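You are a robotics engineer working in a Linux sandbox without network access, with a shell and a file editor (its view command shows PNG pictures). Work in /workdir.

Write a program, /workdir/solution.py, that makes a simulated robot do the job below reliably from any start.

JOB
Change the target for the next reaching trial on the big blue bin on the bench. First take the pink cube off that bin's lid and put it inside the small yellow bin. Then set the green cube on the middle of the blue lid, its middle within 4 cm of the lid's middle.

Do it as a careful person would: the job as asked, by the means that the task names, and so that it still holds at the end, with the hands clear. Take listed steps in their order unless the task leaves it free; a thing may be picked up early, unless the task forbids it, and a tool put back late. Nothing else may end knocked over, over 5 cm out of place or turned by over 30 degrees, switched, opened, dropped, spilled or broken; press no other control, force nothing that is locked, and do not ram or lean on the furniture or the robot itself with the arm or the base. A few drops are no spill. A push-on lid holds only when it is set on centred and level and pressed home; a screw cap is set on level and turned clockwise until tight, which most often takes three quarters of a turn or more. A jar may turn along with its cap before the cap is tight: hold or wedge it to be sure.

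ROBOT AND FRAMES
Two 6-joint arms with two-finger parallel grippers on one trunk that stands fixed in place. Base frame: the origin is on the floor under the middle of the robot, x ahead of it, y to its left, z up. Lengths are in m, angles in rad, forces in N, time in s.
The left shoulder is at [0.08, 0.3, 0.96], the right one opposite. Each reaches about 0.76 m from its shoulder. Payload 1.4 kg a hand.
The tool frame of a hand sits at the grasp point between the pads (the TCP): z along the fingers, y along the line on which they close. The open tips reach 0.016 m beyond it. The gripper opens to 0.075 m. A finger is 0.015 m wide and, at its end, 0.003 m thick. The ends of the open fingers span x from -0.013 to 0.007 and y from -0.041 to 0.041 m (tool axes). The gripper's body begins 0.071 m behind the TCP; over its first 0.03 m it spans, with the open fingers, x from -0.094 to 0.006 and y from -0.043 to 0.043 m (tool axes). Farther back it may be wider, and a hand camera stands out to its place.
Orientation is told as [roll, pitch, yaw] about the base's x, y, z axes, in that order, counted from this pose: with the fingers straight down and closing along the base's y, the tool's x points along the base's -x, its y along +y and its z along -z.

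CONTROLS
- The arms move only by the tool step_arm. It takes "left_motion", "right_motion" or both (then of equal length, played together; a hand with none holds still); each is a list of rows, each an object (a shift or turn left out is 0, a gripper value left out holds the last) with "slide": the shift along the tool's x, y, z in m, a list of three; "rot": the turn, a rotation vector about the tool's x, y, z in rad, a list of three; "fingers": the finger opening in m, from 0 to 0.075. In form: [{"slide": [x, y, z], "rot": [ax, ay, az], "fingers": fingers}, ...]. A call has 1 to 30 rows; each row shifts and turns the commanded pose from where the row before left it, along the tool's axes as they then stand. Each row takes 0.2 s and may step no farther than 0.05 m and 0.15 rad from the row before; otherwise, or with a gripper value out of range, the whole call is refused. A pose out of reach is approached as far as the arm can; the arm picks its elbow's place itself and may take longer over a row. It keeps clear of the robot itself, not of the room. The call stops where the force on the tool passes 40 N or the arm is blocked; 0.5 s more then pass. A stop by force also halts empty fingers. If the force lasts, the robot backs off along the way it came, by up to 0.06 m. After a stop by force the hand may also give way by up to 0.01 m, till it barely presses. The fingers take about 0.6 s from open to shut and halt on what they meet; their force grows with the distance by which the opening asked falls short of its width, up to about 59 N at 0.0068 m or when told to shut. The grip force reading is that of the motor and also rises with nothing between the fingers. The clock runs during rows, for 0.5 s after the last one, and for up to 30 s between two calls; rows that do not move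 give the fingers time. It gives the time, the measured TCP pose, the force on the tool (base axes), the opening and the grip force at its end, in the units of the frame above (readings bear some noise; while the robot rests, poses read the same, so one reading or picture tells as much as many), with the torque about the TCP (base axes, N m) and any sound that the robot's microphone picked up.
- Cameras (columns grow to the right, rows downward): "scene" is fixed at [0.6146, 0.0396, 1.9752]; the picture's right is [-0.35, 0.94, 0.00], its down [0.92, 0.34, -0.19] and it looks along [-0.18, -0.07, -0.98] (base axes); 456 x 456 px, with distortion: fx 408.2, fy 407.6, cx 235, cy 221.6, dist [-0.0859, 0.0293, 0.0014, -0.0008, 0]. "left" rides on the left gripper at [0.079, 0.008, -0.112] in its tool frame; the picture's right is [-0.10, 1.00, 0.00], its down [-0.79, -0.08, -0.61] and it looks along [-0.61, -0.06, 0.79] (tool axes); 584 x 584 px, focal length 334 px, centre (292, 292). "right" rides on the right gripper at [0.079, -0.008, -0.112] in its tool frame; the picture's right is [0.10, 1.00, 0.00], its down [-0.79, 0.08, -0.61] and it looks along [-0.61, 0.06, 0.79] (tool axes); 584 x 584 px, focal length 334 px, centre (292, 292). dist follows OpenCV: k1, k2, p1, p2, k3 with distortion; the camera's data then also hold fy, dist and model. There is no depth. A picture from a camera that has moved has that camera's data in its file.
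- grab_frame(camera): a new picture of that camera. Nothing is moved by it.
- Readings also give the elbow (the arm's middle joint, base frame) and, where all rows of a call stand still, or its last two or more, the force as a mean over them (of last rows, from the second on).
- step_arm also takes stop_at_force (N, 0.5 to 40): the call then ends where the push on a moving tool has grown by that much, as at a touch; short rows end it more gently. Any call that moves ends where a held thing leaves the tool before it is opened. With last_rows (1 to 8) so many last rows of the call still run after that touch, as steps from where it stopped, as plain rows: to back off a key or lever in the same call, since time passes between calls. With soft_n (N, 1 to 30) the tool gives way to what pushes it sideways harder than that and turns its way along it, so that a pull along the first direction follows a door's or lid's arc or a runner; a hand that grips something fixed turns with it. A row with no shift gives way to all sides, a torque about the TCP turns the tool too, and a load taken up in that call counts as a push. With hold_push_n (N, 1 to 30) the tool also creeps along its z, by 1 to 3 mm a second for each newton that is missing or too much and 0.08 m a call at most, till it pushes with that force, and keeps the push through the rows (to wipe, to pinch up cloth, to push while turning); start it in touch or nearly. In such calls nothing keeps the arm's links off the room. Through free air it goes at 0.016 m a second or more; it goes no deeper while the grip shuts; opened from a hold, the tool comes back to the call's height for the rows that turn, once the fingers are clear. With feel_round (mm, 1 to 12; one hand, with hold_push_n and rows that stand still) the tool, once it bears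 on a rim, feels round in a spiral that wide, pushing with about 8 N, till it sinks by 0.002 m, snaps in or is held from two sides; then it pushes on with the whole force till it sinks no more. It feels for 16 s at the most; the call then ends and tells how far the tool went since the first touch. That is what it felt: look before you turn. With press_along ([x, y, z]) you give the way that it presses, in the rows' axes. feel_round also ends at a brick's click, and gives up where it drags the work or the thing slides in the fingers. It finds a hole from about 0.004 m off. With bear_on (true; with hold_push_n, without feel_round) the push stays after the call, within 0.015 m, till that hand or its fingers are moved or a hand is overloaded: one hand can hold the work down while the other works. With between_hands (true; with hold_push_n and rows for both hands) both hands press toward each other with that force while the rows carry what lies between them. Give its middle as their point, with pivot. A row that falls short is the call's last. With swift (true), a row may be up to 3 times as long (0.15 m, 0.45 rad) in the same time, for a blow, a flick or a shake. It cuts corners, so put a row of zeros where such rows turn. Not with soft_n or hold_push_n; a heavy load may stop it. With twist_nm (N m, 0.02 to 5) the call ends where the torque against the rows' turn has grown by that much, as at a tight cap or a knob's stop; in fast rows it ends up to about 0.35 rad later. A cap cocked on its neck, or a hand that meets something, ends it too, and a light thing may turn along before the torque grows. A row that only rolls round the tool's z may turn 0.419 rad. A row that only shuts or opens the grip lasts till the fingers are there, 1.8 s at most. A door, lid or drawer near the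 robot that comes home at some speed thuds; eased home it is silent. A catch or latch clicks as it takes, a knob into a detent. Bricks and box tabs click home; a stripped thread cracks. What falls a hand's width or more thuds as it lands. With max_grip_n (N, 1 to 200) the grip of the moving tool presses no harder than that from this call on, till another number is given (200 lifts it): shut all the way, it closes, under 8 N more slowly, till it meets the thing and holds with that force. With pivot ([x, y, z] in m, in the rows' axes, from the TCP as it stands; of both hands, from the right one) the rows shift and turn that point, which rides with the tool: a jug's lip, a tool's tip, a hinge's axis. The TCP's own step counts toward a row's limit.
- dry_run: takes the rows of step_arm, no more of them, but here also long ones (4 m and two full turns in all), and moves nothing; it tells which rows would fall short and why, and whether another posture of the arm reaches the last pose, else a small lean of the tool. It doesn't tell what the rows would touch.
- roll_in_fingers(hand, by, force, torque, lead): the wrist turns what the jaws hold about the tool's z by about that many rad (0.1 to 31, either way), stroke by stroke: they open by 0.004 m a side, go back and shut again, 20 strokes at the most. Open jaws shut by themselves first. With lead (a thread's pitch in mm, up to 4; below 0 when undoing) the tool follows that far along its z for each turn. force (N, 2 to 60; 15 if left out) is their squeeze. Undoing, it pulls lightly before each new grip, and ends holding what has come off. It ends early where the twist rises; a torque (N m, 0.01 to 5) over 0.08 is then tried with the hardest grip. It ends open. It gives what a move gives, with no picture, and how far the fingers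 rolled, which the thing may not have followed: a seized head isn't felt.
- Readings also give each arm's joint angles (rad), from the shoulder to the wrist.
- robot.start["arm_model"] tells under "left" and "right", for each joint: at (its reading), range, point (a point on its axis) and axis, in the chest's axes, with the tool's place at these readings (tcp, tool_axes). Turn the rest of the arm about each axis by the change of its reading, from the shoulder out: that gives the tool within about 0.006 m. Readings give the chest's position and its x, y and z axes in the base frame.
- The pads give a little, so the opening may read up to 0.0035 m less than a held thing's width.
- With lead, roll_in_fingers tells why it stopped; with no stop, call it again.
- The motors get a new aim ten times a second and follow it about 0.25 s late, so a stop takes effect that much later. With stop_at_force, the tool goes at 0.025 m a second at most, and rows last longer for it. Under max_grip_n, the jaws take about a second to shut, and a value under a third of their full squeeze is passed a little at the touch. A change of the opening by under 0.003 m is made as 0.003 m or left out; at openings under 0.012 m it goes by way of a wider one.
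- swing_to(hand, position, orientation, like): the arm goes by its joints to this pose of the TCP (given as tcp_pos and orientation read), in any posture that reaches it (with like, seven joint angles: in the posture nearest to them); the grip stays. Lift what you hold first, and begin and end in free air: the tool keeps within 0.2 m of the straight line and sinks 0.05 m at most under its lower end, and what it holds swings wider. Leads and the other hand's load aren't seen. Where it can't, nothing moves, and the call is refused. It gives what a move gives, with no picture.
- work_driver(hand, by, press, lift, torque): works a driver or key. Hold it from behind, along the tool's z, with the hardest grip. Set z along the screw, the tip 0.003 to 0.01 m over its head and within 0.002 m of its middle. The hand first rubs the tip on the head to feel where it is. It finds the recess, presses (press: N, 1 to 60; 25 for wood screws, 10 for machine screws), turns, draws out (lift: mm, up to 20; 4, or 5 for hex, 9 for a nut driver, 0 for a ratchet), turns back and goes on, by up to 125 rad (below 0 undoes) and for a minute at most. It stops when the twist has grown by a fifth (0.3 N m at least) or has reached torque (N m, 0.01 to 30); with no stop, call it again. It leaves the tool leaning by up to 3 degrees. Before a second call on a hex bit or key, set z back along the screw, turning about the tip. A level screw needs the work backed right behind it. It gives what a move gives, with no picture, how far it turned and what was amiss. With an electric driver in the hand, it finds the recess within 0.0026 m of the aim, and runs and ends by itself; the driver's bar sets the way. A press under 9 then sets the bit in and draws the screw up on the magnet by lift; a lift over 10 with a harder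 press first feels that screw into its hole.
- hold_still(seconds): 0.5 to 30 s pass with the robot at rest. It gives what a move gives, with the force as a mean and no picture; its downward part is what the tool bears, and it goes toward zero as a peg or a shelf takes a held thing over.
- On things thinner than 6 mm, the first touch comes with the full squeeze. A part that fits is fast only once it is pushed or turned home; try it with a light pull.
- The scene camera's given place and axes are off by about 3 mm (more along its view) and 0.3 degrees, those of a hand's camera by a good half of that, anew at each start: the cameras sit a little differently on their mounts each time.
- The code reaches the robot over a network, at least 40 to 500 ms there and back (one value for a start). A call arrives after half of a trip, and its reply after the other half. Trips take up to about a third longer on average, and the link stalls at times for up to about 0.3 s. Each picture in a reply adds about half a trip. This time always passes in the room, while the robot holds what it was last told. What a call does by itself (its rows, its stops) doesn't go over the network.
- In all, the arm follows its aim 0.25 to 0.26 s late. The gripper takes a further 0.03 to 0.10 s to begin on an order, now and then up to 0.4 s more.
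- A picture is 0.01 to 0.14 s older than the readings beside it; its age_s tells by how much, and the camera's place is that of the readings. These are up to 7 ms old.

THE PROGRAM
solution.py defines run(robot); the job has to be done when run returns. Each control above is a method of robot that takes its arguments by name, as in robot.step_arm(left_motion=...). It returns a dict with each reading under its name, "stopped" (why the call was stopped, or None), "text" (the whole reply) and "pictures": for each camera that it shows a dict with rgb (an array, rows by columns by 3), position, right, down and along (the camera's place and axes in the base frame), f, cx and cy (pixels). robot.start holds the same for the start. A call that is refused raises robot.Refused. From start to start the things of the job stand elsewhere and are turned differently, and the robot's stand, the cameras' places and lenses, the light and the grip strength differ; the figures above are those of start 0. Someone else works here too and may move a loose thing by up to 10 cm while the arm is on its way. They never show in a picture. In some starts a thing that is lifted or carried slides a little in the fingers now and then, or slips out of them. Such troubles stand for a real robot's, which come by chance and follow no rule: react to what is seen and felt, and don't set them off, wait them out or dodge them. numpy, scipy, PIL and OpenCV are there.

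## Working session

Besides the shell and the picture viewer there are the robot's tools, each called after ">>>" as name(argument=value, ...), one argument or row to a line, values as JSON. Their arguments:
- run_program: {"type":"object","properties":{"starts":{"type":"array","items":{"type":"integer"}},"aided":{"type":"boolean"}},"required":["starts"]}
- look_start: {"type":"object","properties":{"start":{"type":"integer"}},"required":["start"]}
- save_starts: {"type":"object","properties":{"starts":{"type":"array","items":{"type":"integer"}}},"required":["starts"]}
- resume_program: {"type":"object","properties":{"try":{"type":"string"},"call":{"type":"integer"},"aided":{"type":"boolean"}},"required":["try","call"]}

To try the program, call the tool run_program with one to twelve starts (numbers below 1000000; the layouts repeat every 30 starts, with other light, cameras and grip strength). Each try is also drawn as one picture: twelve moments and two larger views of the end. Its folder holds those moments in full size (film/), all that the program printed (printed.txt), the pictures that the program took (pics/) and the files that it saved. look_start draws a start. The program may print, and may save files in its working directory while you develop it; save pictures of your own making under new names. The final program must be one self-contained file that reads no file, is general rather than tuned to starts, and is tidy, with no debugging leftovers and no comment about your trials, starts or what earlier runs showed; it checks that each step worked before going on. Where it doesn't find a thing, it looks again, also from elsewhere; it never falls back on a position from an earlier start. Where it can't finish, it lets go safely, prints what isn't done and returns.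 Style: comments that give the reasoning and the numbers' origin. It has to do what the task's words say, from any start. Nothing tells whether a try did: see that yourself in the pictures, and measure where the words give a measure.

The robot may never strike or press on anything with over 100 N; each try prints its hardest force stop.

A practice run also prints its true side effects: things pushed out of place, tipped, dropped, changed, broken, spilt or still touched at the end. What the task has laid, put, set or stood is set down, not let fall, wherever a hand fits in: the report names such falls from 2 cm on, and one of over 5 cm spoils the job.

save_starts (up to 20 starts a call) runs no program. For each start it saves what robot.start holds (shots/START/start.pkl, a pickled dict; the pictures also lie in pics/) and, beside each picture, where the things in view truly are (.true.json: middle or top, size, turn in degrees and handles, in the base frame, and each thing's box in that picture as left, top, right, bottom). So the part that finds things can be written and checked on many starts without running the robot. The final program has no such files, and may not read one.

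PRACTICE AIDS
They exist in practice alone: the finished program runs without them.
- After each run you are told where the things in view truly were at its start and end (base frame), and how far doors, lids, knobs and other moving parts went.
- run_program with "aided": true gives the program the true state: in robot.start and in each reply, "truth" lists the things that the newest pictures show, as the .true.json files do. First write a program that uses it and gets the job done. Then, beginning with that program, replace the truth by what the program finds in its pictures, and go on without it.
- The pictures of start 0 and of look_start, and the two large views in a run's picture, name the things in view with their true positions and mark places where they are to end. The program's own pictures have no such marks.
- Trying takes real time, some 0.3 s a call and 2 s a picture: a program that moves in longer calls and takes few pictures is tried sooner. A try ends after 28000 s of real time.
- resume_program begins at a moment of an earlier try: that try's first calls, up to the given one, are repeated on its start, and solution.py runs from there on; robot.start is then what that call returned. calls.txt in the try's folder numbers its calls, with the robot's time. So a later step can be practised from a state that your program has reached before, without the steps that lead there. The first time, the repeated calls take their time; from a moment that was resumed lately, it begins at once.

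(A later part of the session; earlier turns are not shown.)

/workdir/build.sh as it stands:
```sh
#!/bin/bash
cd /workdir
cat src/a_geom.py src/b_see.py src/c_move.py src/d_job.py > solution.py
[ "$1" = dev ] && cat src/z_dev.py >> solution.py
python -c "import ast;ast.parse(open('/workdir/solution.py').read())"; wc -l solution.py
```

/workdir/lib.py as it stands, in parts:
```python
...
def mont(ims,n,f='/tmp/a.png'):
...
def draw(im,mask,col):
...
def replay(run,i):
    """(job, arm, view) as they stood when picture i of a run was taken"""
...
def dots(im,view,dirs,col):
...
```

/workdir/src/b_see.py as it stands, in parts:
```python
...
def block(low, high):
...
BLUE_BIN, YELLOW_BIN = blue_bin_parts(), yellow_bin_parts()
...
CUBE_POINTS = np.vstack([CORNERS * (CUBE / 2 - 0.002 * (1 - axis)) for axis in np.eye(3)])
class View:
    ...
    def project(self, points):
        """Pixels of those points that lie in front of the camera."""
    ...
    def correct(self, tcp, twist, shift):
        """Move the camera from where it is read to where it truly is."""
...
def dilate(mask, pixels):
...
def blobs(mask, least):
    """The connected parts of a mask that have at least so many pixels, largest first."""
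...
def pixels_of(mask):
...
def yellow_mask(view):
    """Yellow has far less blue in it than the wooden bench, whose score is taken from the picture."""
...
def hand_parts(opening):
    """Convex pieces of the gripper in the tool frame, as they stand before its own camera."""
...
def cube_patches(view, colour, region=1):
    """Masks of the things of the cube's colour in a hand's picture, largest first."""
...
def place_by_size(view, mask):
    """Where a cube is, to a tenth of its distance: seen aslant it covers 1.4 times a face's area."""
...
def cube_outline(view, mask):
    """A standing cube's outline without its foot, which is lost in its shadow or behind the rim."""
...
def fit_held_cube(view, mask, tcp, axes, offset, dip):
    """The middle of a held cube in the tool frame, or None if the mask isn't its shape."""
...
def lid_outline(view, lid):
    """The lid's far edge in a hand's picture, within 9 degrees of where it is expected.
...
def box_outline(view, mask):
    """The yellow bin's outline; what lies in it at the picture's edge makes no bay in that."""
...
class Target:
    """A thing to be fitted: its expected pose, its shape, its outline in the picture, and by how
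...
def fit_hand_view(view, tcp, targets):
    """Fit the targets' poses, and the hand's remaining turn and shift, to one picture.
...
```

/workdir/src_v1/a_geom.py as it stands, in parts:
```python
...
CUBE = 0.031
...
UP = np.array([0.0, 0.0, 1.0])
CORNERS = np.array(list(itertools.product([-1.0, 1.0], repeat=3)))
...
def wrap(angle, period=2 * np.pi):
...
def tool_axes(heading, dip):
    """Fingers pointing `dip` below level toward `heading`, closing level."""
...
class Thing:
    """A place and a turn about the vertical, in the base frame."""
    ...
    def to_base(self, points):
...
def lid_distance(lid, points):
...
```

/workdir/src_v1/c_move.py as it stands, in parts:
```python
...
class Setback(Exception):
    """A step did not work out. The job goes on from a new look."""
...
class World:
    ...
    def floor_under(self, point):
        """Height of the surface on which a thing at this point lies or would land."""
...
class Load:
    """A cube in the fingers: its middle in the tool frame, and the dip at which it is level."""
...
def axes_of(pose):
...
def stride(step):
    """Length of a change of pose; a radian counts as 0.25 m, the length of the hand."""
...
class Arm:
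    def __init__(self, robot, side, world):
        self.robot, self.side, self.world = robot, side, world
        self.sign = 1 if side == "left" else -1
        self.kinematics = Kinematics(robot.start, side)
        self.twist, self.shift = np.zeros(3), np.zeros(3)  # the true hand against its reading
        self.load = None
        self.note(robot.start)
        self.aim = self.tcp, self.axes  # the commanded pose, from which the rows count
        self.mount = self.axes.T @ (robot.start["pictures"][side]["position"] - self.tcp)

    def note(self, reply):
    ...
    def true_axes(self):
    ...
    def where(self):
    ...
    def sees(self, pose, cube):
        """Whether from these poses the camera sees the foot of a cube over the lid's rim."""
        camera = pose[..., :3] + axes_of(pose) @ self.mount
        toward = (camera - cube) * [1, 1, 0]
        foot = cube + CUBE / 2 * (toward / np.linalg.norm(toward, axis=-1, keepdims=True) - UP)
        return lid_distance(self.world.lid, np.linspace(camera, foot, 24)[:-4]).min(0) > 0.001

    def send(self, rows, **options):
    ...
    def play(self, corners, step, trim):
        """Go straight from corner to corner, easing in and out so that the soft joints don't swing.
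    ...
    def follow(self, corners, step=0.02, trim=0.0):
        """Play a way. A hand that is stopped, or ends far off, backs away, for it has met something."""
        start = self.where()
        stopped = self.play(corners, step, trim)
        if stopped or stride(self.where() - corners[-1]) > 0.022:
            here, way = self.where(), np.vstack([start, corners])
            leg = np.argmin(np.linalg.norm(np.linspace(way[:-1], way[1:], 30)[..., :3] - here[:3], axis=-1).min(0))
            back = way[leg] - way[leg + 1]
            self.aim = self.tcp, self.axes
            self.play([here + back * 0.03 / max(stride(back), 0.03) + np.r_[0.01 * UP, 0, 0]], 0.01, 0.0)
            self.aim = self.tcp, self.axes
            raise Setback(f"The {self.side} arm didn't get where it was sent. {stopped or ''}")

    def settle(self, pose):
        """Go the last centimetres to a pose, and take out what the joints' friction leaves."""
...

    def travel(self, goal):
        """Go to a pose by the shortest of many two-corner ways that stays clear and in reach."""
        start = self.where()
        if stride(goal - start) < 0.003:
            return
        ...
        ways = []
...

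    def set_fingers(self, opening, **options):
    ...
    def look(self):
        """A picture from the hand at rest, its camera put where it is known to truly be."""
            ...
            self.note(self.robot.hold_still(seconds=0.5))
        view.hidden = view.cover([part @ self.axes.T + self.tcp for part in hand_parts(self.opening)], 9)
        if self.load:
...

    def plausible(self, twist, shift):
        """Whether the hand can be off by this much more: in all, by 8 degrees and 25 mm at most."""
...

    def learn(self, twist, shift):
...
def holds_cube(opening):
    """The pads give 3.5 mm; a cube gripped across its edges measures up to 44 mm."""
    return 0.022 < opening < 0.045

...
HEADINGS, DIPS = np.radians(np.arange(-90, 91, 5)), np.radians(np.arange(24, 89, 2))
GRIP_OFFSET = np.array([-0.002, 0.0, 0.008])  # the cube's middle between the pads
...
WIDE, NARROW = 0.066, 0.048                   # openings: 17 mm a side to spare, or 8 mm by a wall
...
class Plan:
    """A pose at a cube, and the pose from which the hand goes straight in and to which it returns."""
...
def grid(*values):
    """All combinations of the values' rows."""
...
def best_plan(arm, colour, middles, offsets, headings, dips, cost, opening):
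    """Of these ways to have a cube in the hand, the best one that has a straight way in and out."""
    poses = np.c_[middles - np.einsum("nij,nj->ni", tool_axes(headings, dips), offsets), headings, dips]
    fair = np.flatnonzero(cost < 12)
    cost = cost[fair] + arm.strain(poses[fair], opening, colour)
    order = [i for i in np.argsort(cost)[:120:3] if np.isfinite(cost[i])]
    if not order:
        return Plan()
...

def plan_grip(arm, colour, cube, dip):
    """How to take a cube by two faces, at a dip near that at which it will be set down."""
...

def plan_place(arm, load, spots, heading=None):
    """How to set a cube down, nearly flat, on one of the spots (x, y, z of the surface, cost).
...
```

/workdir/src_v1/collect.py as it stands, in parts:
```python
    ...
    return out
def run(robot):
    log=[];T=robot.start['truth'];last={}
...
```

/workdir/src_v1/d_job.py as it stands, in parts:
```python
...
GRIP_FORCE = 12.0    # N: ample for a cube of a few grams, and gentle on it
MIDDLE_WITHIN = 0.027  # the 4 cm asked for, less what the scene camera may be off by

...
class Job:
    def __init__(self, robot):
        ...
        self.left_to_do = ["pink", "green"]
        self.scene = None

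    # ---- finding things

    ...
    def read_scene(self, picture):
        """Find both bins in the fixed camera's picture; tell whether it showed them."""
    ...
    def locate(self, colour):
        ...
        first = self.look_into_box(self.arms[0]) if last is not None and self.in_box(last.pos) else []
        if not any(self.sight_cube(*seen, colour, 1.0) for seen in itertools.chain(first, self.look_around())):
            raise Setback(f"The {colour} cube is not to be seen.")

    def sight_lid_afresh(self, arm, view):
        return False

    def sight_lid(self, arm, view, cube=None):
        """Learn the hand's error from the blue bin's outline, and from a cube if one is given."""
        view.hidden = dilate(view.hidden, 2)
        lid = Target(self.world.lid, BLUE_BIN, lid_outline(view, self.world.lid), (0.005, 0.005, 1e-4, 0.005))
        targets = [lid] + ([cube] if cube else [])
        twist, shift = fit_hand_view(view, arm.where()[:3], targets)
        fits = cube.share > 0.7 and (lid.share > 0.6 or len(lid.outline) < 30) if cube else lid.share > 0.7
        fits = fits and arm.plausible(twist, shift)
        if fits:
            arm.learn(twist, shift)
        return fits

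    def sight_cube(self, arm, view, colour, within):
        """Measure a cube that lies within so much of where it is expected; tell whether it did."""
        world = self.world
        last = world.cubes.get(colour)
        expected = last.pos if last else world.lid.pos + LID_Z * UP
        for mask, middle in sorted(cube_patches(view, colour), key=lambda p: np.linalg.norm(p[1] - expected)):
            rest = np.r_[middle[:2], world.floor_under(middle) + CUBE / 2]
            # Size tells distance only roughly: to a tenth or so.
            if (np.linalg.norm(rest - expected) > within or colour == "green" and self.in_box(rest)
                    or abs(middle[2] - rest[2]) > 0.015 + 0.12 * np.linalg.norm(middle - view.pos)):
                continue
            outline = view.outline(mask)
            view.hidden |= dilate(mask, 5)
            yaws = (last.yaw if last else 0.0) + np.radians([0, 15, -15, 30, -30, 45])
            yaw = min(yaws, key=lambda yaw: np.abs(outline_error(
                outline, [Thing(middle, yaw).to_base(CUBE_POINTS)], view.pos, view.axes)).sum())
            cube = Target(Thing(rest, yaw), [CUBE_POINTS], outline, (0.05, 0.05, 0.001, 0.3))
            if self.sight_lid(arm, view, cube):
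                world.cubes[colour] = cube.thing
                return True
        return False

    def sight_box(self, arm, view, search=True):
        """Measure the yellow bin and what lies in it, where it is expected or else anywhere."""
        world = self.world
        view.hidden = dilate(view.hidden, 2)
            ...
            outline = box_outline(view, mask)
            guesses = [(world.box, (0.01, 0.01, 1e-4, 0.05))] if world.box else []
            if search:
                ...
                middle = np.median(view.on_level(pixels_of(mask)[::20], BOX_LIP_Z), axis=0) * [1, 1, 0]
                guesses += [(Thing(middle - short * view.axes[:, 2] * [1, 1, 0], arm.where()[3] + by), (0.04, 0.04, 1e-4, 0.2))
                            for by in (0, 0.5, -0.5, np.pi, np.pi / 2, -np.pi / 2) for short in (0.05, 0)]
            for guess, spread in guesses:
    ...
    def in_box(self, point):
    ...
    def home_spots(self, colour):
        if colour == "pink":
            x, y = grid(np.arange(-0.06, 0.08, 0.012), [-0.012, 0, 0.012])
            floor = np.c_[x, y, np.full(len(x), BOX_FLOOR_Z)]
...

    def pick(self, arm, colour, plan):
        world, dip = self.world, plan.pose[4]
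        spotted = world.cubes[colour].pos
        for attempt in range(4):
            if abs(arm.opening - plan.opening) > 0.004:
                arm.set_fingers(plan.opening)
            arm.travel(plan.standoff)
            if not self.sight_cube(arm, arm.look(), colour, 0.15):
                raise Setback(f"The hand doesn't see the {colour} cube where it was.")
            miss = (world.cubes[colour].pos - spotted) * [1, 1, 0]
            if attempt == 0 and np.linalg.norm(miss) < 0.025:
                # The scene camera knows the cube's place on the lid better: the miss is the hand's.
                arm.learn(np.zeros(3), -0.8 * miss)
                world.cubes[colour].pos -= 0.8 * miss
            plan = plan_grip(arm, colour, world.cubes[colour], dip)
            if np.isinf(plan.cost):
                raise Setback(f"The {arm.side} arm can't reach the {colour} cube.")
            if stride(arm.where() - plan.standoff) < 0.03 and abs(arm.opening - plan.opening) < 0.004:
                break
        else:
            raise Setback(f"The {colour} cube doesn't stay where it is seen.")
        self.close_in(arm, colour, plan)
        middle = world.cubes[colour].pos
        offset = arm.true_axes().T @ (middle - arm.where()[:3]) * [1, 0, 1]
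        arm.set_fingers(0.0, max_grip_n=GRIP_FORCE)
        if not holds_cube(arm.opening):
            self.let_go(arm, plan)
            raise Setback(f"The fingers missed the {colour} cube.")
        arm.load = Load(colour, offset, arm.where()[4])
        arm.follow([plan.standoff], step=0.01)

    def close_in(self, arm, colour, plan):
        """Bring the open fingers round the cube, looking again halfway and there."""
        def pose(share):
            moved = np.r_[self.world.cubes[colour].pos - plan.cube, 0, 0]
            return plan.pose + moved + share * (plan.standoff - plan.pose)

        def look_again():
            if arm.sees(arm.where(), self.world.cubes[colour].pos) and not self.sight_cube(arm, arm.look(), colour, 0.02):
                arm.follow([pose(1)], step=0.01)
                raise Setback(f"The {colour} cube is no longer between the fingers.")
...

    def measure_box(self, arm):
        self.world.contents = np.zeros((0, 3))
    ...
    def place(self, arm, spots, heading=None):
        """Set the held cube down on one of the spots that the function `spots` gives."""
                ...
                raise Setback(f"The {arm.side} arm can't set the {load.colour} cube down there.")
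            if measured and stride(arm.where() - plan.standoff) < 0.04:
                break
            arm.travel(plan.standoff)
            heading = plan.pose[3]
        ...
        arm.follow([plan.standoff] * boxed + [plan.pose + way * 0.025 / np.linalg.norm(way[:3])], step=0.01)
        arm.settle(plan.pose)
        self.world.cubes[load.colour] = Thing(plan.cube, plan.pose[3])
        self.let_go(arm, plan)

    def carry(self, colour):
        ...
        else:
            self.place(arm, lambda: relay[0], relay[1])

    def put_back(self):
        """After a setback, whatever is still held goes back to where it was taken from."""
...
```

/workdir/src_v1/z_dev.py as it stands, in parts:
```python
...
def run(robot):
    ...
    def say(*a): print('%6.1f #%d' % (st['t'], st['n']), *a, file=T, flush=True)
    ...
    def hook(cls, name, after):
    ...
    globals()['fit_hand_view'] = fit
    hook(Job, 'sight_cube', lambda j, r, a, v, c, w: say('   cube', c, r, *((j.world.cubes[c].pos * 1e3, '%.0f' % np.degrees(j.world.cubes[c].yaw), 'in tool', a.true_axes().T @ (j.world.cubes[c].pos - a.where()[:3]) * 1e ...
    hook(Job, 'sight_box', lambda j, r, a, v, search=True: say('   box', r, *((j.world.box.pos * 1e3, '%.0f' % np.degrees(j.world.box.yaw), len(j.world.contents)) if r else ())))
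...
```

View /tmp/b.png

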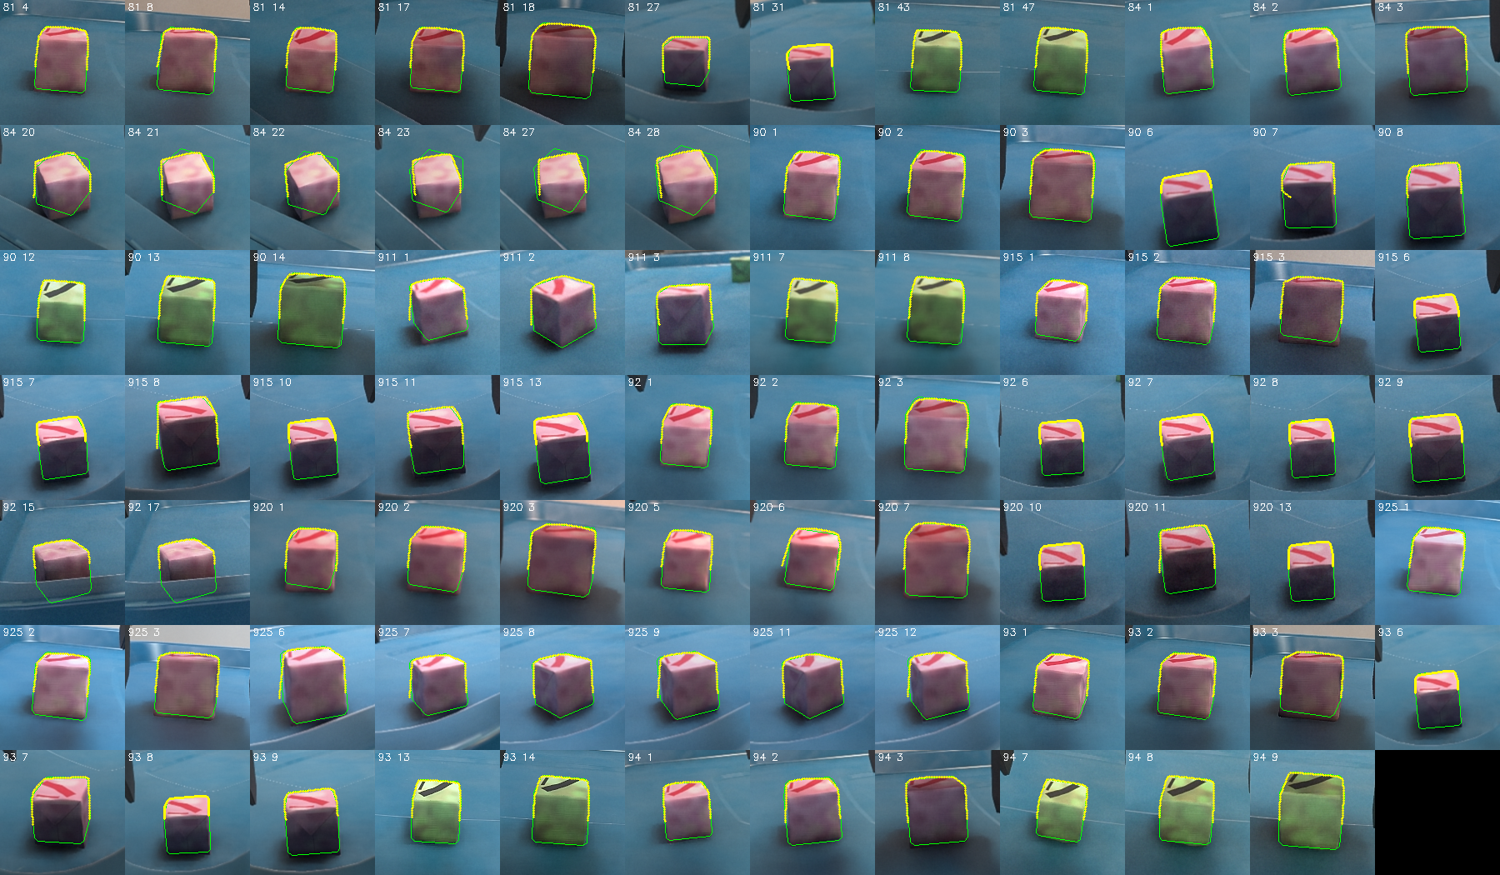

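```bash
cd /workdir && cat > ed.py <<'EOF'
def sub(path, old, new):
    s=open(path).read(); assert s.count(old)==1,(path,old[:60],s.count(old)); open(path,'w').write(s.replace(old,new))
def between(path, a, b, new):
    s=open(path).read(); assert s.count(a)==1,(a,s.count(a)); i=s.index(a); j=s.index(b,i) if b else len(s); open(path,'w').write(s[:i]+new+s[j:])
A,B,C,D,Z=['src/%s.py'%n for n in ('a_geom','b_see','c_move','d_job','z_dev')]
EOF
python - <<'EOF'
from ed import *
sub(C,'''        self.load = None
        self.note(robot.start)
''','''        self.load = None
        self.shunned = []  # poses at which a step has gone wrong
        self.note(robot.start)
''')
sub(C,'''        """Whether from these poses the camera sees the foot of a cube over the lid's rim."""
        camera = pose[..., :3] + axes_of(pose) @ self.mount
        toward = (camera - cube) * [1, 1, 0]
        foot = cube + CUBE / 2 * (toward / np.linalg.norm(toward, axis=-1, keepdims=True) - UP)
        return lid_distance(self.world.lid, np.linspace(camera, foot, 24)[:-4]).min(0) > 0.001
''','''        """Whether from these poses the camera sees the upper half of a cube over the lid's rim."""
        camera = pose[..., :3] + axes_of(pose) @ self.mount
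        return lid_distance(self.world.lid, np.linspace(camera, cube, 24)).min(0) > 0.003
''')
sub(C,'''            back = way[leg] - way[leg + 1]
            self.aim = self.tcp, self.axes
''','''            back = way[leg] - way[leg + 1]
''')
sub(C,'''0, 0]], 0.01, 0.0)
            self.aim = self.tcp, self.axes
''','''0, 0]], 0.01, 0.0)
            self.aim = self.tcp, self.axes  # in free air the hand is where it is aimed
''')
sub(C,'''    def travel(self, goal):''','''    def lower(self, pose):
        """Lower the held cube to a pose, or until it stands: the soft arm then stays above its aim."""
        for _ in range(2):
            height = self.tcp[2]
            if self.play([pose], 0.006, 0.8) or self.where()[2] < pose[2] + 0.004 or self.tcp[2] > height - 0.002:
                break

    def travel(self, goal):''')
between(C,'''        view.hidden = view.cover([part @ self.axes.T''','''    def plausible''','''        view.hidden = self.cover(view, hand_parts(self.opening), 9)
        if self.load:
            self.measure_load(view)
        view.correct(self.tcp, self.twist, self.shift)
        return view

    def cover(self, view, parts, grow=0):
        return view.cover([part @ self.axes.T + self.tcp for part in parts], grow)

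    def measure_load(self, view):
        """See where the held cube sits, for it may have slid; it then counts as part of the hand."""
        load, hand = self.load, view.hidden
        # Between the fingers the cube is in deep shade. What stands out beyond them tells enough.
        view.hidden = self.cover(view, hand_parts(self.opening) + [block([-0.094, -0.02, -0.071], [0, 0.02, 0.012])], 3)
        for mask in cube_patches(view, load.colour, self.cover(view, [load.offset + CORNERS * 0.035])):
            offset = fit_held_cube(view, mask, self.tcp, self.axes, load.offset, load.dip)
            if offset is not None and np.linalg.norm(offset - GRIP_OFFSET) < 0.04:
                load.offset = offset
                break
        view.hidden = hand | self.cover(view, [CUBE_POINTS @ tool_axes(0.0, load.dip) + load.offset], 12)

''')
sub(C,'''    """The pads give 3.5 mm; a cube gripped across its edges measures up to 44 mm."""
    return 0.022 < opening < 0.045''','''    """The pads give 3.5 mm; a cube gripped across its edges measures up to 44 mm."""
    return 0.022 < opening < 0.036''')
sub(C,'''    fair = np.flatnonzero(cost < 12)
''','''    fair = np.flatnonzero(cost < 12)
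    for pose in arm.shunned:
        cost = cost + 4 * np.exp(-(stride(poses - pose) / 0.05)**2)
''')

between(D,'    def sight_lid_afresh','    def sight_box','''    def sight_lid_afresh(self, arm, view):
        return False

    def sight_lid(self, arm, view, cube=None):
        """Learn the hand's error from the lid's edge, and from a cube if one is given."""
        view.hidden = dilate(view.hidden, 2)
        lid = Target(self.world.lid, BLUE_BIN, lid_outline(view, self.world.lid), (0.004, 0.004, 1e-4, 0.005, 0.3))
        twist, shift = fit_hand_view(view, arm.where()[:3], [lid, cube] if cube else [lid])
        fits = cube.share > 0.7 and (lid.share > 0.5 or len(lid.outline) < 30) if cube else lid.share > 0.6
        fits = fits and arm.plausible(twist, shift)
        if fits:
            arm.learn(twist, shift)
        return fits

    def fit_cube(self, arm, view, colour, mask, guess, doubt):
        # A mask's border is good to a pixel. A turn looks much like its mirror image, so the
        # fit keeps near the turn that is known.
        cube = Target(guess, [CUBE_POINTS], cube_outline(view, mask), (doubt, doubt, 0.001, 0.15, 1.0))
        hand, view.hidden = view.hidden, view.hidden | view.cover([guess.to_base(CUBE_POINTS)], 8) | dilate(mask, 5)
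        fits = len(cube.outline) > 30 and self.sight_lid(arm, view, cube)
        view.hidden = hand
        if fits:
            self.world.cubes[colour] = cube.thing
        return fits

    def sight_cube(self, arm, view, colour):
        """Measure a cube where it is expected; tell whether it shows there at all."""
        cube = self.world.cubes[colour]
        near = view.cover([cube.to_base(CORNERS * 0.045)])
        # At 0.2 m, the 6 degrees by which the hand may be off come to 2 cm.
        masks = [mask for mask in cube_patches(view, colour, near)
                 if np.linalg.norm(view.project(cube.pos)[0] - pixels_of(mask).mean(0))
                 < 0.03 * view.focal[0] / np.linalg.norm(cube.pos - view.pos)]
        return any(self.fit_cube(arm, view, colour, mask, cube, 0.005) for mask in masks) or bool(masks)

    def search_cube(self, arm, view, colour):
        """Find a cube anywhere in a hand's picture; tell whether it is there."""
        world = self.world
        last = world.cubes.get(colour, world.lid)
        found = [(mask, place_by_size(view, mask)) for mask in cube_patches(view, colour)]
        for mask, middle in sorted(found, key=lambda patch: np.linalg.norm(patch[1] - last.pos)):
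            rest = np.r_[middle[:2], world.floor_under(middle) + CUBE / 2]
            # The cube has to stand on something, and the yellow bin has greenish cubes of its own.
            stands = abs(middle[2] - rest[2]) < 0.015 + 0.15 * np.linalg.norm(middle - view.pos)
            if stands and not (colour == "green" and self.in_box(rest)):
                if self.fit_cube(arm, view, colour, mask, Thing(rest, last.yaw), 0.05):
                    return True
        return False

''')
sub(D,'self.sight_cube(*seen, colour, 1.0)','self.search_cube(*seen, colour)')
sub(D,'(0.01, 0.01, 1e-4, 0.05))]','(0.01, 0.01, 1e-4, 0.05, 0.3))]')
sub(D,'''                guesses += [(Thing(middle - short * view.axes[:, 2] * [1, 1, 0], arm.where()[3] + by), (0.04, 0.04, 1e-4, 0.2))
''','''                ahead = view.axes[:, 2] * [1, 1, 0]
                guesses += [(Thing(middle - short * ahead, arm.where()[3] + by), (0.04, 0.04, 1e-4, 0.2, 0.3))
''')
sub(D,'np.arange(-0.06, 0.08, 0.012)','np.arange(-0.06, 0.07, 0.012)')
between(D,'    def pick(self','    def measure_box','''    def pick(self, arm, colour, plan):
        cubes = self.world.cubes
        if abs(arm.opening - plan.opening) > 0.004:
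            arm.set_fingers(plan.opening)
        arm.shunned.append(plan.pose)
        arm.travel(plan.standoff)
        view = arm.look()
        if not self.sight_cube(arm, view, colour) or np.linalg.norm(cubes[colour].pos - plan.cube) > 0.018:
            arm.shunned.pop()
            raise Setback(f"The {colour} cube is not where it was seen.")
        # What the picture has taught about the hand's error changes what the arm can reach.
        arm.shunned.pop()
        plan = plan_grip(arm, colour, cubes[colour], plan.pose[4], plan.pose[3], [plan.opening])
        if np.isinf(plan.cost):
            raise Setback(f"The {arm.side} arm can't reach the {colour} cube.")
        arm.shunned.append(plan.pose)
        if stride(arm.where() - plan.standoff) > 0.025:
            arm.travel(plan.standoff)
        self.close_in(arm, colour, plan)
        offset = arm.true_axes().T @ (cubes[colour].pos - arm.where()[:3]) * [1, 0, 1]
        arm.set_fingers(0.0, max_grip_n=GRIP_FORCE)
        if not holds_cube(arm.opening):
            if arm.opening > CUBE:  # gripped across its edges
                cubes[colour].yaw = arm.where()[3] + np.pi / 4
            self.let_go(arm, plan)
            raise Setback(f"The fingers didn't get the {colour} cube by its faces.")
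        arm.load = Load(colour, offset, arm.where()[4])
        arm.shunned.pop()
        arm.follow([plan.standoff], step=0.01)

    def close_in(self, arm, colour, plan):
        """Bring the open fingers round the cube, looking again halfway and there."""
        def pose(share):
            moved = np.r_[self.world.cubes[colour].pos - plan.cube, 0, 0]
            return plan.pose + moved + share * (plan.standoff - plan.pose)

        def look_again():
            if arm.sees(arm.where(), self.world.cubes[colour].pos):
                if not self.sight_cube(arm, arm.look(), colour) or stride(pose(0) - plan.pose) > 0.018:
                    arm.follow([plan.standoff], step=0.01)
                    raise Setback(f"The {colour} cube is no longer before the fingers.")
        arm.follow([pose(0.035 / np.linalg.norm((plan.standoff - plan.pose)[:3]))], step=0.008)
        look_again()
        arm.settle(pose(0))
        look_again()
        if stride(arm.where() - pose(0)) > 0.005:
            arm.settle(pose(0))

    def let_go(self, arm, plan):
        arm.load = None
        arm.set_fingers(plan.opening)
        arm.follow([plan.standoff], step=0.01)

''')
sub(D,'''        arm.settle(plan.pose)
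        self.world.cubes[load.colour] = Thing(plan.cube, plan.pose[3])
''','''        # The cube may have slid on the way down.
        arm.look()
        arm.lower(np.r_[plan.cube - axes_of(plan.pose) @ load.offset, plan.pose[3:]])
        middle = arm.where()[:3] + arm.true_axes() @ load.offset
        self.world.cubes[load.colour] = Thing(np.r_[middle[:2], self.world.floor_under(middle) + CUBE / 2], plan.pose[3])
''')
between(C,'def plan_grip','def plan_place','''def plan_grip(arm, colour, cube, dip, heading=None, openings=(WIDE, NARROW)):
    """How to take a cube by two faces, at a dip near that at which it will be set down."""
    # Near the end of the reach the cube is taken nearer the fingertips.
    offsets = [GRIP_OFFSET + [x, 0, z] for x in (0, 0.004, 0.008) for z in (-0.004, 0, 0.003, 0.006)]
    offsets, headings, dips = grid(offsets, HEADINGS, DIPS)
    cost = ((wrap(headings - cube.yaw, np.pi / 2) / 0.2)**2 + ((dips - dip) / 0.3)**2
            + (((offsets - GRIP_OFFSET) / [0.007, 1, 0.005])**2).sum(1))
    if heading is not None:
        cost += ((headings - heading) / 0.3)**2
    middles = np.tile(cube.pos, (len(cost), 1))
    best = Plan()
    for extra, opening in zip((0, 2), openings):
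        if best.cost > 2 * extra:
            plan = best_plan(arm, colour, middles, offsets, headings, dips, cost + extra, opening)
            best = min(best, plan, key=lambda p: p.cost)
    return best


''')
sub(Z,'''    hook(Job, 'sight_cube', lambda j, r, a, v, c, w: say(''','''    hook(Arm, 'measure_load', lambda a, r, v: say('   held', a.load.offset * 1e3))
    hook(Job, 'fit_cube', lambda j, r, a, v, c, *w: say(''')
EOF
python - <<'EOF'
import sys;sys.path.insert(0,'/workdir')
import os;os.chdir('/workdir')
from ed import *
between(D,'        arm.shunned.append(plan.pose)\n        arm.travel(plan.standoff)','        if stride(arm.where() - plan.standoff) > 0.025:','''        self.attempt = arm, plan.pose
        arm.travel(plan.standoff)
        if not self.sight_cube(arm, arm.look(), colour) or np.linalg.norm(cubes[colour].pos - plan.cube) > 0.018:
            raise Setback(f"The {colour} cube is not where it was seen.")
        # What the picture has taught about the hand's error changes what the arm can reach.
        plan = plan_grip(arm, colour, cubes[colour], plan.pose[4], plan.pose[3], [plan.opening])
        if np.isinf(plan.cost):
            raise Setback(f"The {arm.side} arm can't reach the {colour} cube.")
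''')
sub(D,'''        arm.shunned.pop()
        arm.follow([plan.standoff], step=0.01)''','''        arm.follow([plan.standoff], step=0.01)''')
sub(D,'''        self.scene = None
''','''        self.scene = None
        self.attempt = None  # the arm and the pose that it is making for
''')
sub(D,'''            if measured and stride(arm.where() - plan.standoff) < 0.04:
                break
''','''            self.attempt = arm, plan.pose
            if measured and stride(arm.where() - plan.standoff) < 0.04:
                break
''')
sub(D,'''            self.place(arm, lambda: relay[0], relay[1])
''','''            self.place(arm, lambda: relay[0], relay[1])
        self.attempt = None
''')
between(D,'def run(robot):',None,'''    def attend(self, action):
        """Do an action. If it meets a setback, say so, and shun that way of doing it next time."""
        try:
            return action()
        except (Setback, self.robot.Refused) as why:
            print(why)
            if self.attempt:
                arm, pose = self.attempt
                arm.shunned.append(pose)
                self.attempt = None
            return False


def run(robot):
    job = Job(robot)
    job.read_scene(robot.start["pictures"]["scene"])
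    # An undisturbed job takes up to five rounds.
    if any(job.attend(job.step) for _ in range(14)):
        print("Done: the pink cube is in the yellow bin and the green one on the middle of the lid.")
        return
    for action in (job.put_back, job.put_back, job.put_back, job.park):
        job.attend(action)
    print("Not done:", "; ".join(STEPS[colour] for colour in job.left_to_do) or "moving the hands clear")
''')
sub(D,'''MIDDLE_WITHIN = 0.027''','''STEPS = {"pink": "putting the pink cube into the yellow bin", "green": "setting the green cube on the lid's middle"}
MIDDLE_WITHIN = 0.027''')
EOF
./build.sh dev
```

```text
1352 solution.py
```

>>> run_program(
  starts=[2,25,15,20,1,6,5,9],
  aided=true,
)

```text
start 2: the program ran to its end; ended at 242 s after 111 calls; force stops 0; side effects: none; picture: runs/010_start2/film.png
truly, at the start (base frame, m): cube middle [0.5, -0.08, 1.054], turned 0.0 degrees; cube bin middle [0.481, 0.26, 0.822], turned 113.0 degrees; cube middle [0.47, -0.3, 1.054], turned 0.0 degrees; rover bin lid panel top [0.56, -0.242, 1.035], turned 0.0 degrees; cube middle [0.414, 0.264, 0.779], turned -136.0 degrees; cube middle [0.438, 0.209, 0.779], turned -147.0 degrees; cube middle [0.493, 0.232, 0.779], turned -169.0 degrees; rover bin lid middle [0.56, -0.25, 1.049], turned 0.0 degrees; rover bin middle [0.56, -0.25, 0.91], turned 0.0 degrees
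truly, at the end (base frame, m): cube middle [0.539, 0.284, 0.779], turned 101.0 degrees; cube bin middle [0.481, 0.26, 0.822], turned 113.0 degrees; cube middle [0.555, -0.254, 1.05], turned 4.0 degrees; rover bin lid panel top [0.56, -0.242, 1.035], turned 0.0 degrees; rover bin lid middle [0.56, -0.25, 1.049], turned 0.0 degrees; cube middle [0.414, 0.264, 0.779], turned -136.0 degrees; rover bin middle [0.56, -0.25, 0.91], turned 0.0 degrees; cube middle [0.438, 0.209, 0.779], turned -147.0 degrees
The place for the pink cube doesn't stay where it is seen.
Done: the pink cube is in the yellow bin and the green one on the middle of the lid.

start 25: the program ran to its end; ended at 153 s after 60 calls; force stops 0; side effects: none; picture: runs/010_start25/film.png
truly, at the start (base frame, m): cube middle [0.6, -0.08, 1.054], turned 0.0 degrees; cube bin middle [0.592, 0.262, 0.822], turned 104.0 degrees; cube middle [0.57, -0.3, 1.054], turned 0.0 degrees; rover bin lid panel top [0.66, -0.242, 1.035], turned 0.0 degrees; cube middle [0.527, 0.277, 0.779], turned -145.0 degrees; cube middle [0.541, 0.218, 0.779], turned -156.0 degrees; cube middle [0.599, 0.233, 0.779], turned -178.0 degrees; rover bin middle [0.66, -0.25, 0.91], turned 0.0 degrees; rover bin lid middle [0.66, -0.25, 1.049], turned 0.0 degrees
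truly, at the end (base frame, m): cube middle [0.639, 0.277, 0.779], turned -1.0 degrees; cube bin middle [0.592, 0.262, 0.822], turned 104.0 degrees; cube middle [0.656, -0.253, 1.05], turned 19.0 degrees; rover bin lid panel top [0.66, -0.242, 1.035], turned 0.0 degrees; rover bin lid middle [0.66, -0.25, 1.049], turned 0.0 degrees
Done: the pink cube is in the yellow bin and the green one on the middle of the lid.

start 15: the program ran to its end; ended at 160 s after 68 calls; force stops 0; side effects: none; picture: runs/010_start15/film.png
truly, at the start (base frame, m): cube middle [0.55, -0.03, 1.054], turned 0.0 degrees; cube bin middle [0.564, 0.209, 0.822], turned 92.0 degrees; cube middle [0.52, -0.25, 1.054], turned 0.0 degrees; rover bin lid panel top [0.61, -0.192, 1.035], turned 0.0 degrees; cube middle [0.503, 0.237, 0.779], turned -157.0 degrees; cube middle [0.505, 0.177, 0.779], turned -168.0 degrees; cube middle [0.565, 0.179, 0.779], turned 170.0 degrees
truly, at the end (base frame, m): cube middle [0.626, 0.212, 0.779], turned 90.0 degrees; cube bin middle [0.564, 0.209, 0.822], turned 92.0 degrees; cube middle [0.599, -0.208, 1.05], turned 19.0 degrees; rover bin lid panel top [0.61, -0.192, 1.035], turned 0.0 degrees; rover bin lid middle [0.61, -0.2, 1.049], turned 0.0 degrees
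Done: the pink cube is in the yellow bin and the green one on the middle of the lid.

start 20: the program ran to its end; ended at 431 s after 180 calls; force stops 0; side effects: none; picture: runs/010_start20/film.png
truly, at the start (base frame, m): cube middle [0.5, -0.03, 1.054], turned 0.0 degrees; cube bin middle [0.507, 0.304, 0.822], turned 98.0 degrees; cube middle [0.47, -0.25, 1.054], turned 0.0 degrees; rover bin lid panel top [0.56, -0.192, 1.035], turned 0.0 degrees; cube middle [0.444, 0.326, 0.779], turned -151.0 degrees; cube middle [0.452, 0.266, 0.779], turned -162.0 degrees; cube middle [0.511, 0.274, 0.779], turned 176.0 degrees; rover bin lid middle [0.56, -0.2, 1.049], turned 0.0 degrees; rover bin middle [0.56, -0.2, 0.91], turned 0.0 degrees
truly, at the end (base frame, m): cube middle [0.57, 0.303, 0.779], turned 81.0 degrees; cube bin middle [0.507, 0.304, 0.822], turned 98.0 degrees; cube middle [0.554, -0.209, 1.05], turned 9.0 degrees; rover bin lid panel top [0.56, -0.192, 1.035], turned 0.0 degrees; rover bin lid middle [0.56, -0.2, 1.049], turned 0.0 degrees; cube middle [0.444, 0.326, 0.779], turned -151.0 degrees; cube middle [0.452, 0.266, 0.779], turned -162.0 degrees; rover bin middle [0.56, -0.2, 0.91], turned 0.0 degrees; cube middle [0.511, 0.274, 0.779], turned 176.0 degrees
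The place for the pink cube doesn't stay where it is seen.
The place for the pink cube doesn't stay where it is seen.
The place for the pink cube doesn't stay where it is seen.
Done: the pink cube is in the yellow bin and the green one on the middle of the lid.

start 1: the program ran to its end; ended at 316 s after 101 calls; force stops 0; side effects: none; picture: runs/010_start1/film.png
truly, at the start (base frame, m): cube middle [0.6, -0.03, 1.054], turned 0.0 degrees; cube bin middle [0.597, 0.317, 0.822], turned 113.0 degrees; cube middle [0.57, -0.25, 1.054], turned 0.0 degrees; rover bin lid panel top [0.66, -0.192, 1.035], turned 0.0 degrees; cube middle [0.53, 0.321, 0.779], turned -136.0 degrees; cube middle [0.554, 0.266, 0.779], turned -147.0 degrees; cube middle [0.609, 0.289, 0.779], turned -169.0 degrees; rover bin middle [0.66, -0.2, 0.91], turned 0.0 degrees; rover bin lid middle [0.66, -0.2, 1.049], turned 0.0 degrees
truly, at the end (base frame, m): cube middle [0.641, 0.342, 0.779], turned 12.0 degrees; cube bin middle [0.597, 0.317, 0.822], turned 113.0 degrees; cube middle [0.658, -0.207, 1.05], turned 20.0 degrees; rover bin lid panel top [0.66, -0.192, 1.035], turned 0.0 degrees; cube middle [0.53, 0.321, 0.779], turned -136.0 degrees
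The right arm can't reach the pink cube.
The right arm can't reach the pink cube.
The right arm can't reach the pink cube.
The right arm can't reach the pink cube.
The right arm can't reach the pink cube.
The right arm can't reach the pink cube.
The right arm can't reach the pink cube.
The right arm can't reach the pink cube.
The right arm can't reach the pink cube.
The right arm can't reach the pink cube.
Done: the pink cube is in the yellow bin and the green one on the middle of the lid.

start 6: the program ran to its end; ended at 154 s after 60 calls; force stops 0; side effects: none; picture: runs/010_start6/film.png
truly, at the start (base frame, m): cube middle [0.6, -0.03, 1.054], turned 0.0 degrees; cube bin middle [0.602, 0.239, 0.822], turned 87.0 degrees; cube middle [0.57, -0.25, 1.054], turned 0.0 degrees; rover bin lid panel top [0.66, -0.192, 1.035], turned 0.0 degrees; cube middle [0.544, 0.272, 0.779], turned -162.0 degrees; cube middle [0.54, 0.212, 0.779], turned -173.0 degrees; cube middle [0.6, 0.209, 0.779], turned 165.0 degrees; rover bin middle [0.66, -0.2, 0.91], turned 0.0 degrees; rover bin lid middle [0.66, -0.2, 1.049], turned 0.0 degrees
truly, at the end (base frame, m): cube middle [0.655, 0.242, 0.779], turned -15.0 degrees; cube bin middle [0.602, 0.239, 0.822], turned 87.0 degrees; cube middle [0.66, -0.205, 1.05], turned 20.0 degrees; rover bin lid panel top [0.66, -0.192, 1.035], turned 0.0 degrees
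Done: the pink cube is in the yellow bin and the green one on the middle of the lid.

start 5: the program ran to its end; ended at 160 s after 67 calls; force stops 0; side effects: none; picture: runs/010_start5/film.png
truly, at the start (base frame, m): cube middle [0.55, -0.03, 1.054], turned 0.0 degrees; cube bin middle [0.531, 0.312, 0.822], turned 101.0 degrees; cube middle [0.52, -0.25, 1.054], turned 0.0 degrees; rover bin lid panel top [0.61, -0.192, 1.035], turned 0.0 degrees; cube middle [0.466, 0.33, 0.779], turned -148.0 degrees; cube middle [0.478, 0.271, 0.779], turned -159.0 degrees; cube middle [0.537, 0.283, 0.779], turned 179.0 degrees
truly, at the end (base frame, m): cube middle [0.593, 0.325, 0.779], turned 105.0 degrees; cube bin middle [0.531, 0.312, 0.822], turned 101.0 degrees; cube middle [0.609, -0.209, 1.05], turned 16.0 degrees; rover bin lid panel top [0.61, -0.192, 1.035], turned 0.0 degrees; cube middle [0.466, 0.33, 0.779], turned -148.0 degrees; cube middle [0.478, 0.271, 0.779], turned -159.0 degrees; rover bin lid middle [0.61, -0.2, 1.049], turned 0.0 degrees
Done: the pink cube is in the yellow bin and the green one on the middle of the lid.

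start 9: the program ran to its end; ended at 144 s after 67 calls; force stops 0; side effects: none; picture: runs/010_start9/film.png
truly, at the start (base frame, m): cube middle [0.55, -0.08, 1.054], turned 0.0 degrees; cube bin middle [0.545, 0.331, 0.822], turned 109.0 degrees; cube middle [0.52, -0.3, 1.054], turned 0.0 degrees; rover bin lid panel top [0.61, -0.242, 1.035], turned 0.0 degrees; cube middle [0.478, 0.339, 0.779], turned -140.0 degrees; cube middle [0.498, 0.283, 0.779], turned -151.0 degrees; cube middle [0.555, 0.303, 0.779], turned -173.0 degrees; rover bin lid middle [0.61, -0.25, 1.049], turned 0.0 degrees; rover bin middle [0.61, -0.25, 0.91], turned 0.0 degrees
truly, at the end (base frame, m): cube middle [0.605, 0.353, 0.779], turned 104.0 degrees; cube bin middle [0.545, 0.331, 0.822], turned 109.0 degrees; cube middle [0.607, -0.254, 1.05], turned 7.0 degrees; rover bin lid panel top [0.61, -0.242, 1.035], turned 0.0 degrees; rover bin lid middle [0.61, -0.25, 1.049], turned 0.0 degrees; cube middle [0.478, 0.339, 0.779], turned -140.0 degrees; cube middle [0.498, 0.283, 0.779], turned -151.0 degrees
Done: the pink cube is in the yellow bin and the green one on the middle of the lid.
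```

```bash
cd /workdir && cut -c1-170 runs/010_start1/trace.txt | grep "CHOOSE\|learn\|cube pink\|SETB" | head -24; echo; cut -c1-170 runs/010_start2/trace.txt | grep -m1 -A34 "PIC 10" | grep -v learn; grep -h "held" runs/010_start2/trace.txt | cut -c1-60 | tr '\n' ';'
```

```text
  10.5 #3 CHOOSE pink right cost 11.5 [590 -31 1060 h0 d36] relay (array([ 541.3,  -12.4, 1038. ,    0. ]), -15)
  21.1 #6    learn [ 0.7 -1.5  0.2] [-1.3  1.3 -0.8] => [ 0.7 -1.5  0.2] [-1.3  1.3 -0.8]
  21.1 #6    cube pink True [ 605.7  -30.1 1054.3] -179 in tool [21.9  2.1 85.4] vs truth [ 5.7 -0.1  0.3] yaw 1
  21.1 #6 pick SETBACK The right arm can't reach the pink cube.
  28.4 #8 CHOOSE pink right cost 15.6 [589 -32 1060 h5 d34] relay (array([ 541.3,  -12.4, 1038. ,    0. ]), -10)
  37.7 #10    learn [-0.3 -0.1  0.1] [-0.8  0.6  0.1] => [ 0.4 -1.6  0.3] [-2.   2.  -0.7]
  37.7 #10    cube pink True [ 604.4  -29.5 1054. ] -180 in tool [19.9  3.6 86. ] vs truth [ 4.4  0.5 -0. ] yaw 0
  37.7 #10 pick SETBACK The right arm can't reach the pink cube.
  45.0 #12 CHOOSE pink right cost 19.4 [589 -32 1060 h5 d34] relay (array([ 541.3,  -12.5, 1038. ,    0. ]), -10)
  54.2 #14    learn [-0.1  0.   0. ] [-0.7  0.4  0.3] => [ 0.3 -1.5  0.3] [-2.7  2.4 -0.5]
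  54.2 #14    cube pink True [ 604.2  -29.1 1054. ] -180 in tool [20.3  3.6 86.5] vs truth [ 4.2  0.9 -0. ] yaw 0
  54.2 #14 pick SETBACK The right arm can't reach the pink cube.
  61.3 #16 CHOOSE pink right cost 23.4 [589 -31 1060 h0 d34] relay (array([ 541.3,  -12.4, 1038. ,    0. ]), -10)
  70.3 #18    learn [0.4 0.1 0.1] [-1.1  0.3 -0.5] => [ 0.7 -1.5  0.4] [-3.8  2.7 -0.9]
  70.3 #18    cube pink True [ 605.1  -28.1 1054.2] -179 in tool [23.5  5.  83.2] vs truth [5.1 1.9 0.2] yaw 1
  70.3 #18 pick SETBACK The right arm can't reach the pink cube.
  77.5 #20 CHOOSE pink right cost 27.1 [589 -32 1060 h5 d34] relay (array([ 541.3,  -12.4, 1038. ,    0. ]), -10)
  86.9 #22    learn [-0.3 -0.   0. ] [-0.6  0.1  0.3] => [ 0.4 -1.5  0.4] [-4.3  2.8 -0.6]
  86.9 #22    cube pink True [ 603.8  -28.3 1054. ] -179 in tool [14.4  3.7 80.4] vs truth [ 3.8  1.7 -0. ] yaw 1
  86.9 #22 pick SETBACK The right arm can't reach the pink cube.
  94.1 #24 CHOOSE pink right cost 31.0 [589 -32 1060 h5 d34] relay (array([ 541.3,  -12.4, 1038. ,    0. ]), -10)
 103.5 #26    learn [-0.2 -0.  -0. ] [-0.4 -0.   0.4] => [ 0.2 -1.5  0.4] [-4.8  2.7 -0.2]
 103.5 #26    cube pink True [ 603.5  -28.5 1053.9] -180 in tool [21.   3.5 85.4] vs truth [ 3.5  1.5 -0.1] yaw -0
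 103.5 #26 pick SETBACK The right arm can't reach the pink cube.

  84.8 #37 PIC 10 left
  84.8 #37    held [ 2.3 -0.  -0.5]
  84.8 #37    fit 0.99/159 [-3.6  4.   0.1] [-0.8 -1.2  3.9]
  84.8 #37    box True [487.4 268.3  -0. ] 22 7
  89.5 #38 left go [466 256 914 h25 d76] err [ 0.2 -2.1  1.3] [-0.  -0.3] F [-3.5 -0.3 -1. ] op 30.8 sl 57
  89.5 #39 PIC 11 left
  89.5 #39    held [ 2.6 -0.  -1.5]
  89.5 #39    fit 0.68/192 [-0.3  1.3  0.1] [0.1 0.2 5.9]
  89.5 #39    box False
  92.6 #40 left go [462 256 984 h23 d66] [460 257 1030 h22 d60] err [-0.5  1.3 -6.5] [0.4 0.8] F [ 1.5  0.3 -0.1] op 30.8 sl 49
  92.6 #41 PIC 12 left
  92.6 #41    held [ 1.9 -0.  -0.8]
  92.6 #41    fit 1.00/163 [-0.5  0.2  0. ] [0.1 0.3 0.1]
  92.6 #41    box True [486.5 265.3  -0. ] 22 8
  96.4 #42 left go [465 252 914 h25 d78] err [-2.4  0.5  1.8] [-0.3 -0.3] F [-5.2  0.5 -0.9] op 30.8 sl 53
  96.4 #43 PIC 13 left
  96.4 #43    held [ 2.6 -0.  -1.3]
  96.4 #43    fit 0.68/193 [-0.3  0.9  0. ] [0.1 0.1 6.1]
  96.4 #43    box False
  99.8 #44 left go [460 254 984 h23 d67] [459 254 1030 h22 d60] err [ 2.   0.4 -7.6] [0.2 0.8] F [ 5.7 -2.3  0.8] op 30.8 sl 49
  99.8 #45 PIC 14 left
  99.8 #45    held [ 2.3 -0.  -1.4]
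  99.8 #45    fit 1.00/163 [-0.5  0.2 -0. ] [ 0.1  0.1 -0.9]
  99.8 #45    box True [485.7 263.8  -0. ] 22 7
 103.6 #46 left go [463 253 957 h24 d71] [464 251 914 h25 d78] err [-2.3  0.7  1.8] [-0.3 -0.2] F [-3.2  0.4  0.2] op 30.8 sl 53
 103.6 #47 PIC 15 left
 103.6 #47    held [ 2.8 -0.  -1.1]
 103.6 #47    fit 0.68/193 [-0.2  0.7  0. ] [0.2 0.  7. ]
 103.6 #47    box False
 106.6 #48 left go [458 253 1030 h22 d60] err [ 0.3 -0.1 -7.4] [0.4 1.1] F [ 0.1  0.8 -3.7] op 30.8 sl 49
 106.6 #49 PIC 16 left
 106.6 #49    held [ 2.  -0.  -0.3]
  38.5 #17    held [-0. -0. 12.];  40.6 #19    held [ 1.5 -0.  12.3];  84.8 #37    held [ 2.3 -0.  -0.5];  89.5 #39    held [ 2.6 -0.  -1.5];  92.6 #41    held [ 1.9 -0.  -0.8];  96.4 #43    held [ 2.6 -0.  -1.3];  99.8 #45    held [ 2.3 -0.  -1.4]; 103.6 #47    held [ 2.8 -0.  -1.1]; 106.6 #49    held [ 2.  -0.  -0.3]; 110.3 #51    held [ 2.8 -0.  -1.6]; 113.3 #53    held [ 2.  -0.  -1.1]; 117.0 #55    held [ 3.  -0.   0.5]; 124.5 #57    held [ 1.9 -0.   1. ]; 127.2 #59    held [-0.9 -0.   5.7]; 173.2 #78    held [ 1.9 -0.   0.7]; 178.3 #80    held [ 2.1 -0.   0.2]; 181.3 #82    held [ 2.1 -0.   1.8]; 184.4 #84    held [ 2.4 -0.   1.6]; 188.2 #86    held [ 2.6 -0.   1.1]; 193.4 #88    held [ 2.6 -0.   1.1]; 228.1 #104    held [ 2.6 -0.  10.2]; 230.8 #106    held [ 3.1 -0.   9.8];
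```

```bash
cd /workdir && grep -m3 -B3 "box False" runs/010_start20/trace.txt | grep "PIC\|fit" | head -4; cat > t35.py <<'EOF'
from lib import *
ims=[]
for a in sys.argv[1:]:
    run,i=a.split(':');job,arm,e=replay(run,int(i));v=arm.look();im=e['pic']['rgb'].copy();v.hidden=dilate(v.hidden,2)
    for m in blobs(yellow_mask(v)>v.hidden,3000)[:1]:
        d=box_outline(v,m);dots(im,v,d,(255,0,0))
        t=Target(job.world.box,YELLOW_BIN,d,(.01,.01,1e-4,.05,.3));tw,sh=fit_hand_view(v,arm.where()[:3],[t]);v.correct(arm.where()[:3],tw,sh);print(t.share)
        draw(im,v.cover([t.thing.to_base(p) for p in YELLOW_BIN]),(0,255,0))
    ims.append(im[::-1,::-1])
mont(ims,min(3,len(ims)))
EOF
python t35.py 010_start2:10 010_start2:11 010_start20:11
```

```text
 103.3 #43 PIC 12 left
 103.3 #43    fit 0.73/186 [ 0.2 -0.3  0. ] [1.1 0.3 0.4]
 114.5 #49 PIC 15 left
 114.5 #49    fit 0.72/188 [ 0.1 -0.3  0. ] [1.2 0.3 0.1]
0.9937106918238994
0.6822916666666666
1.0
```

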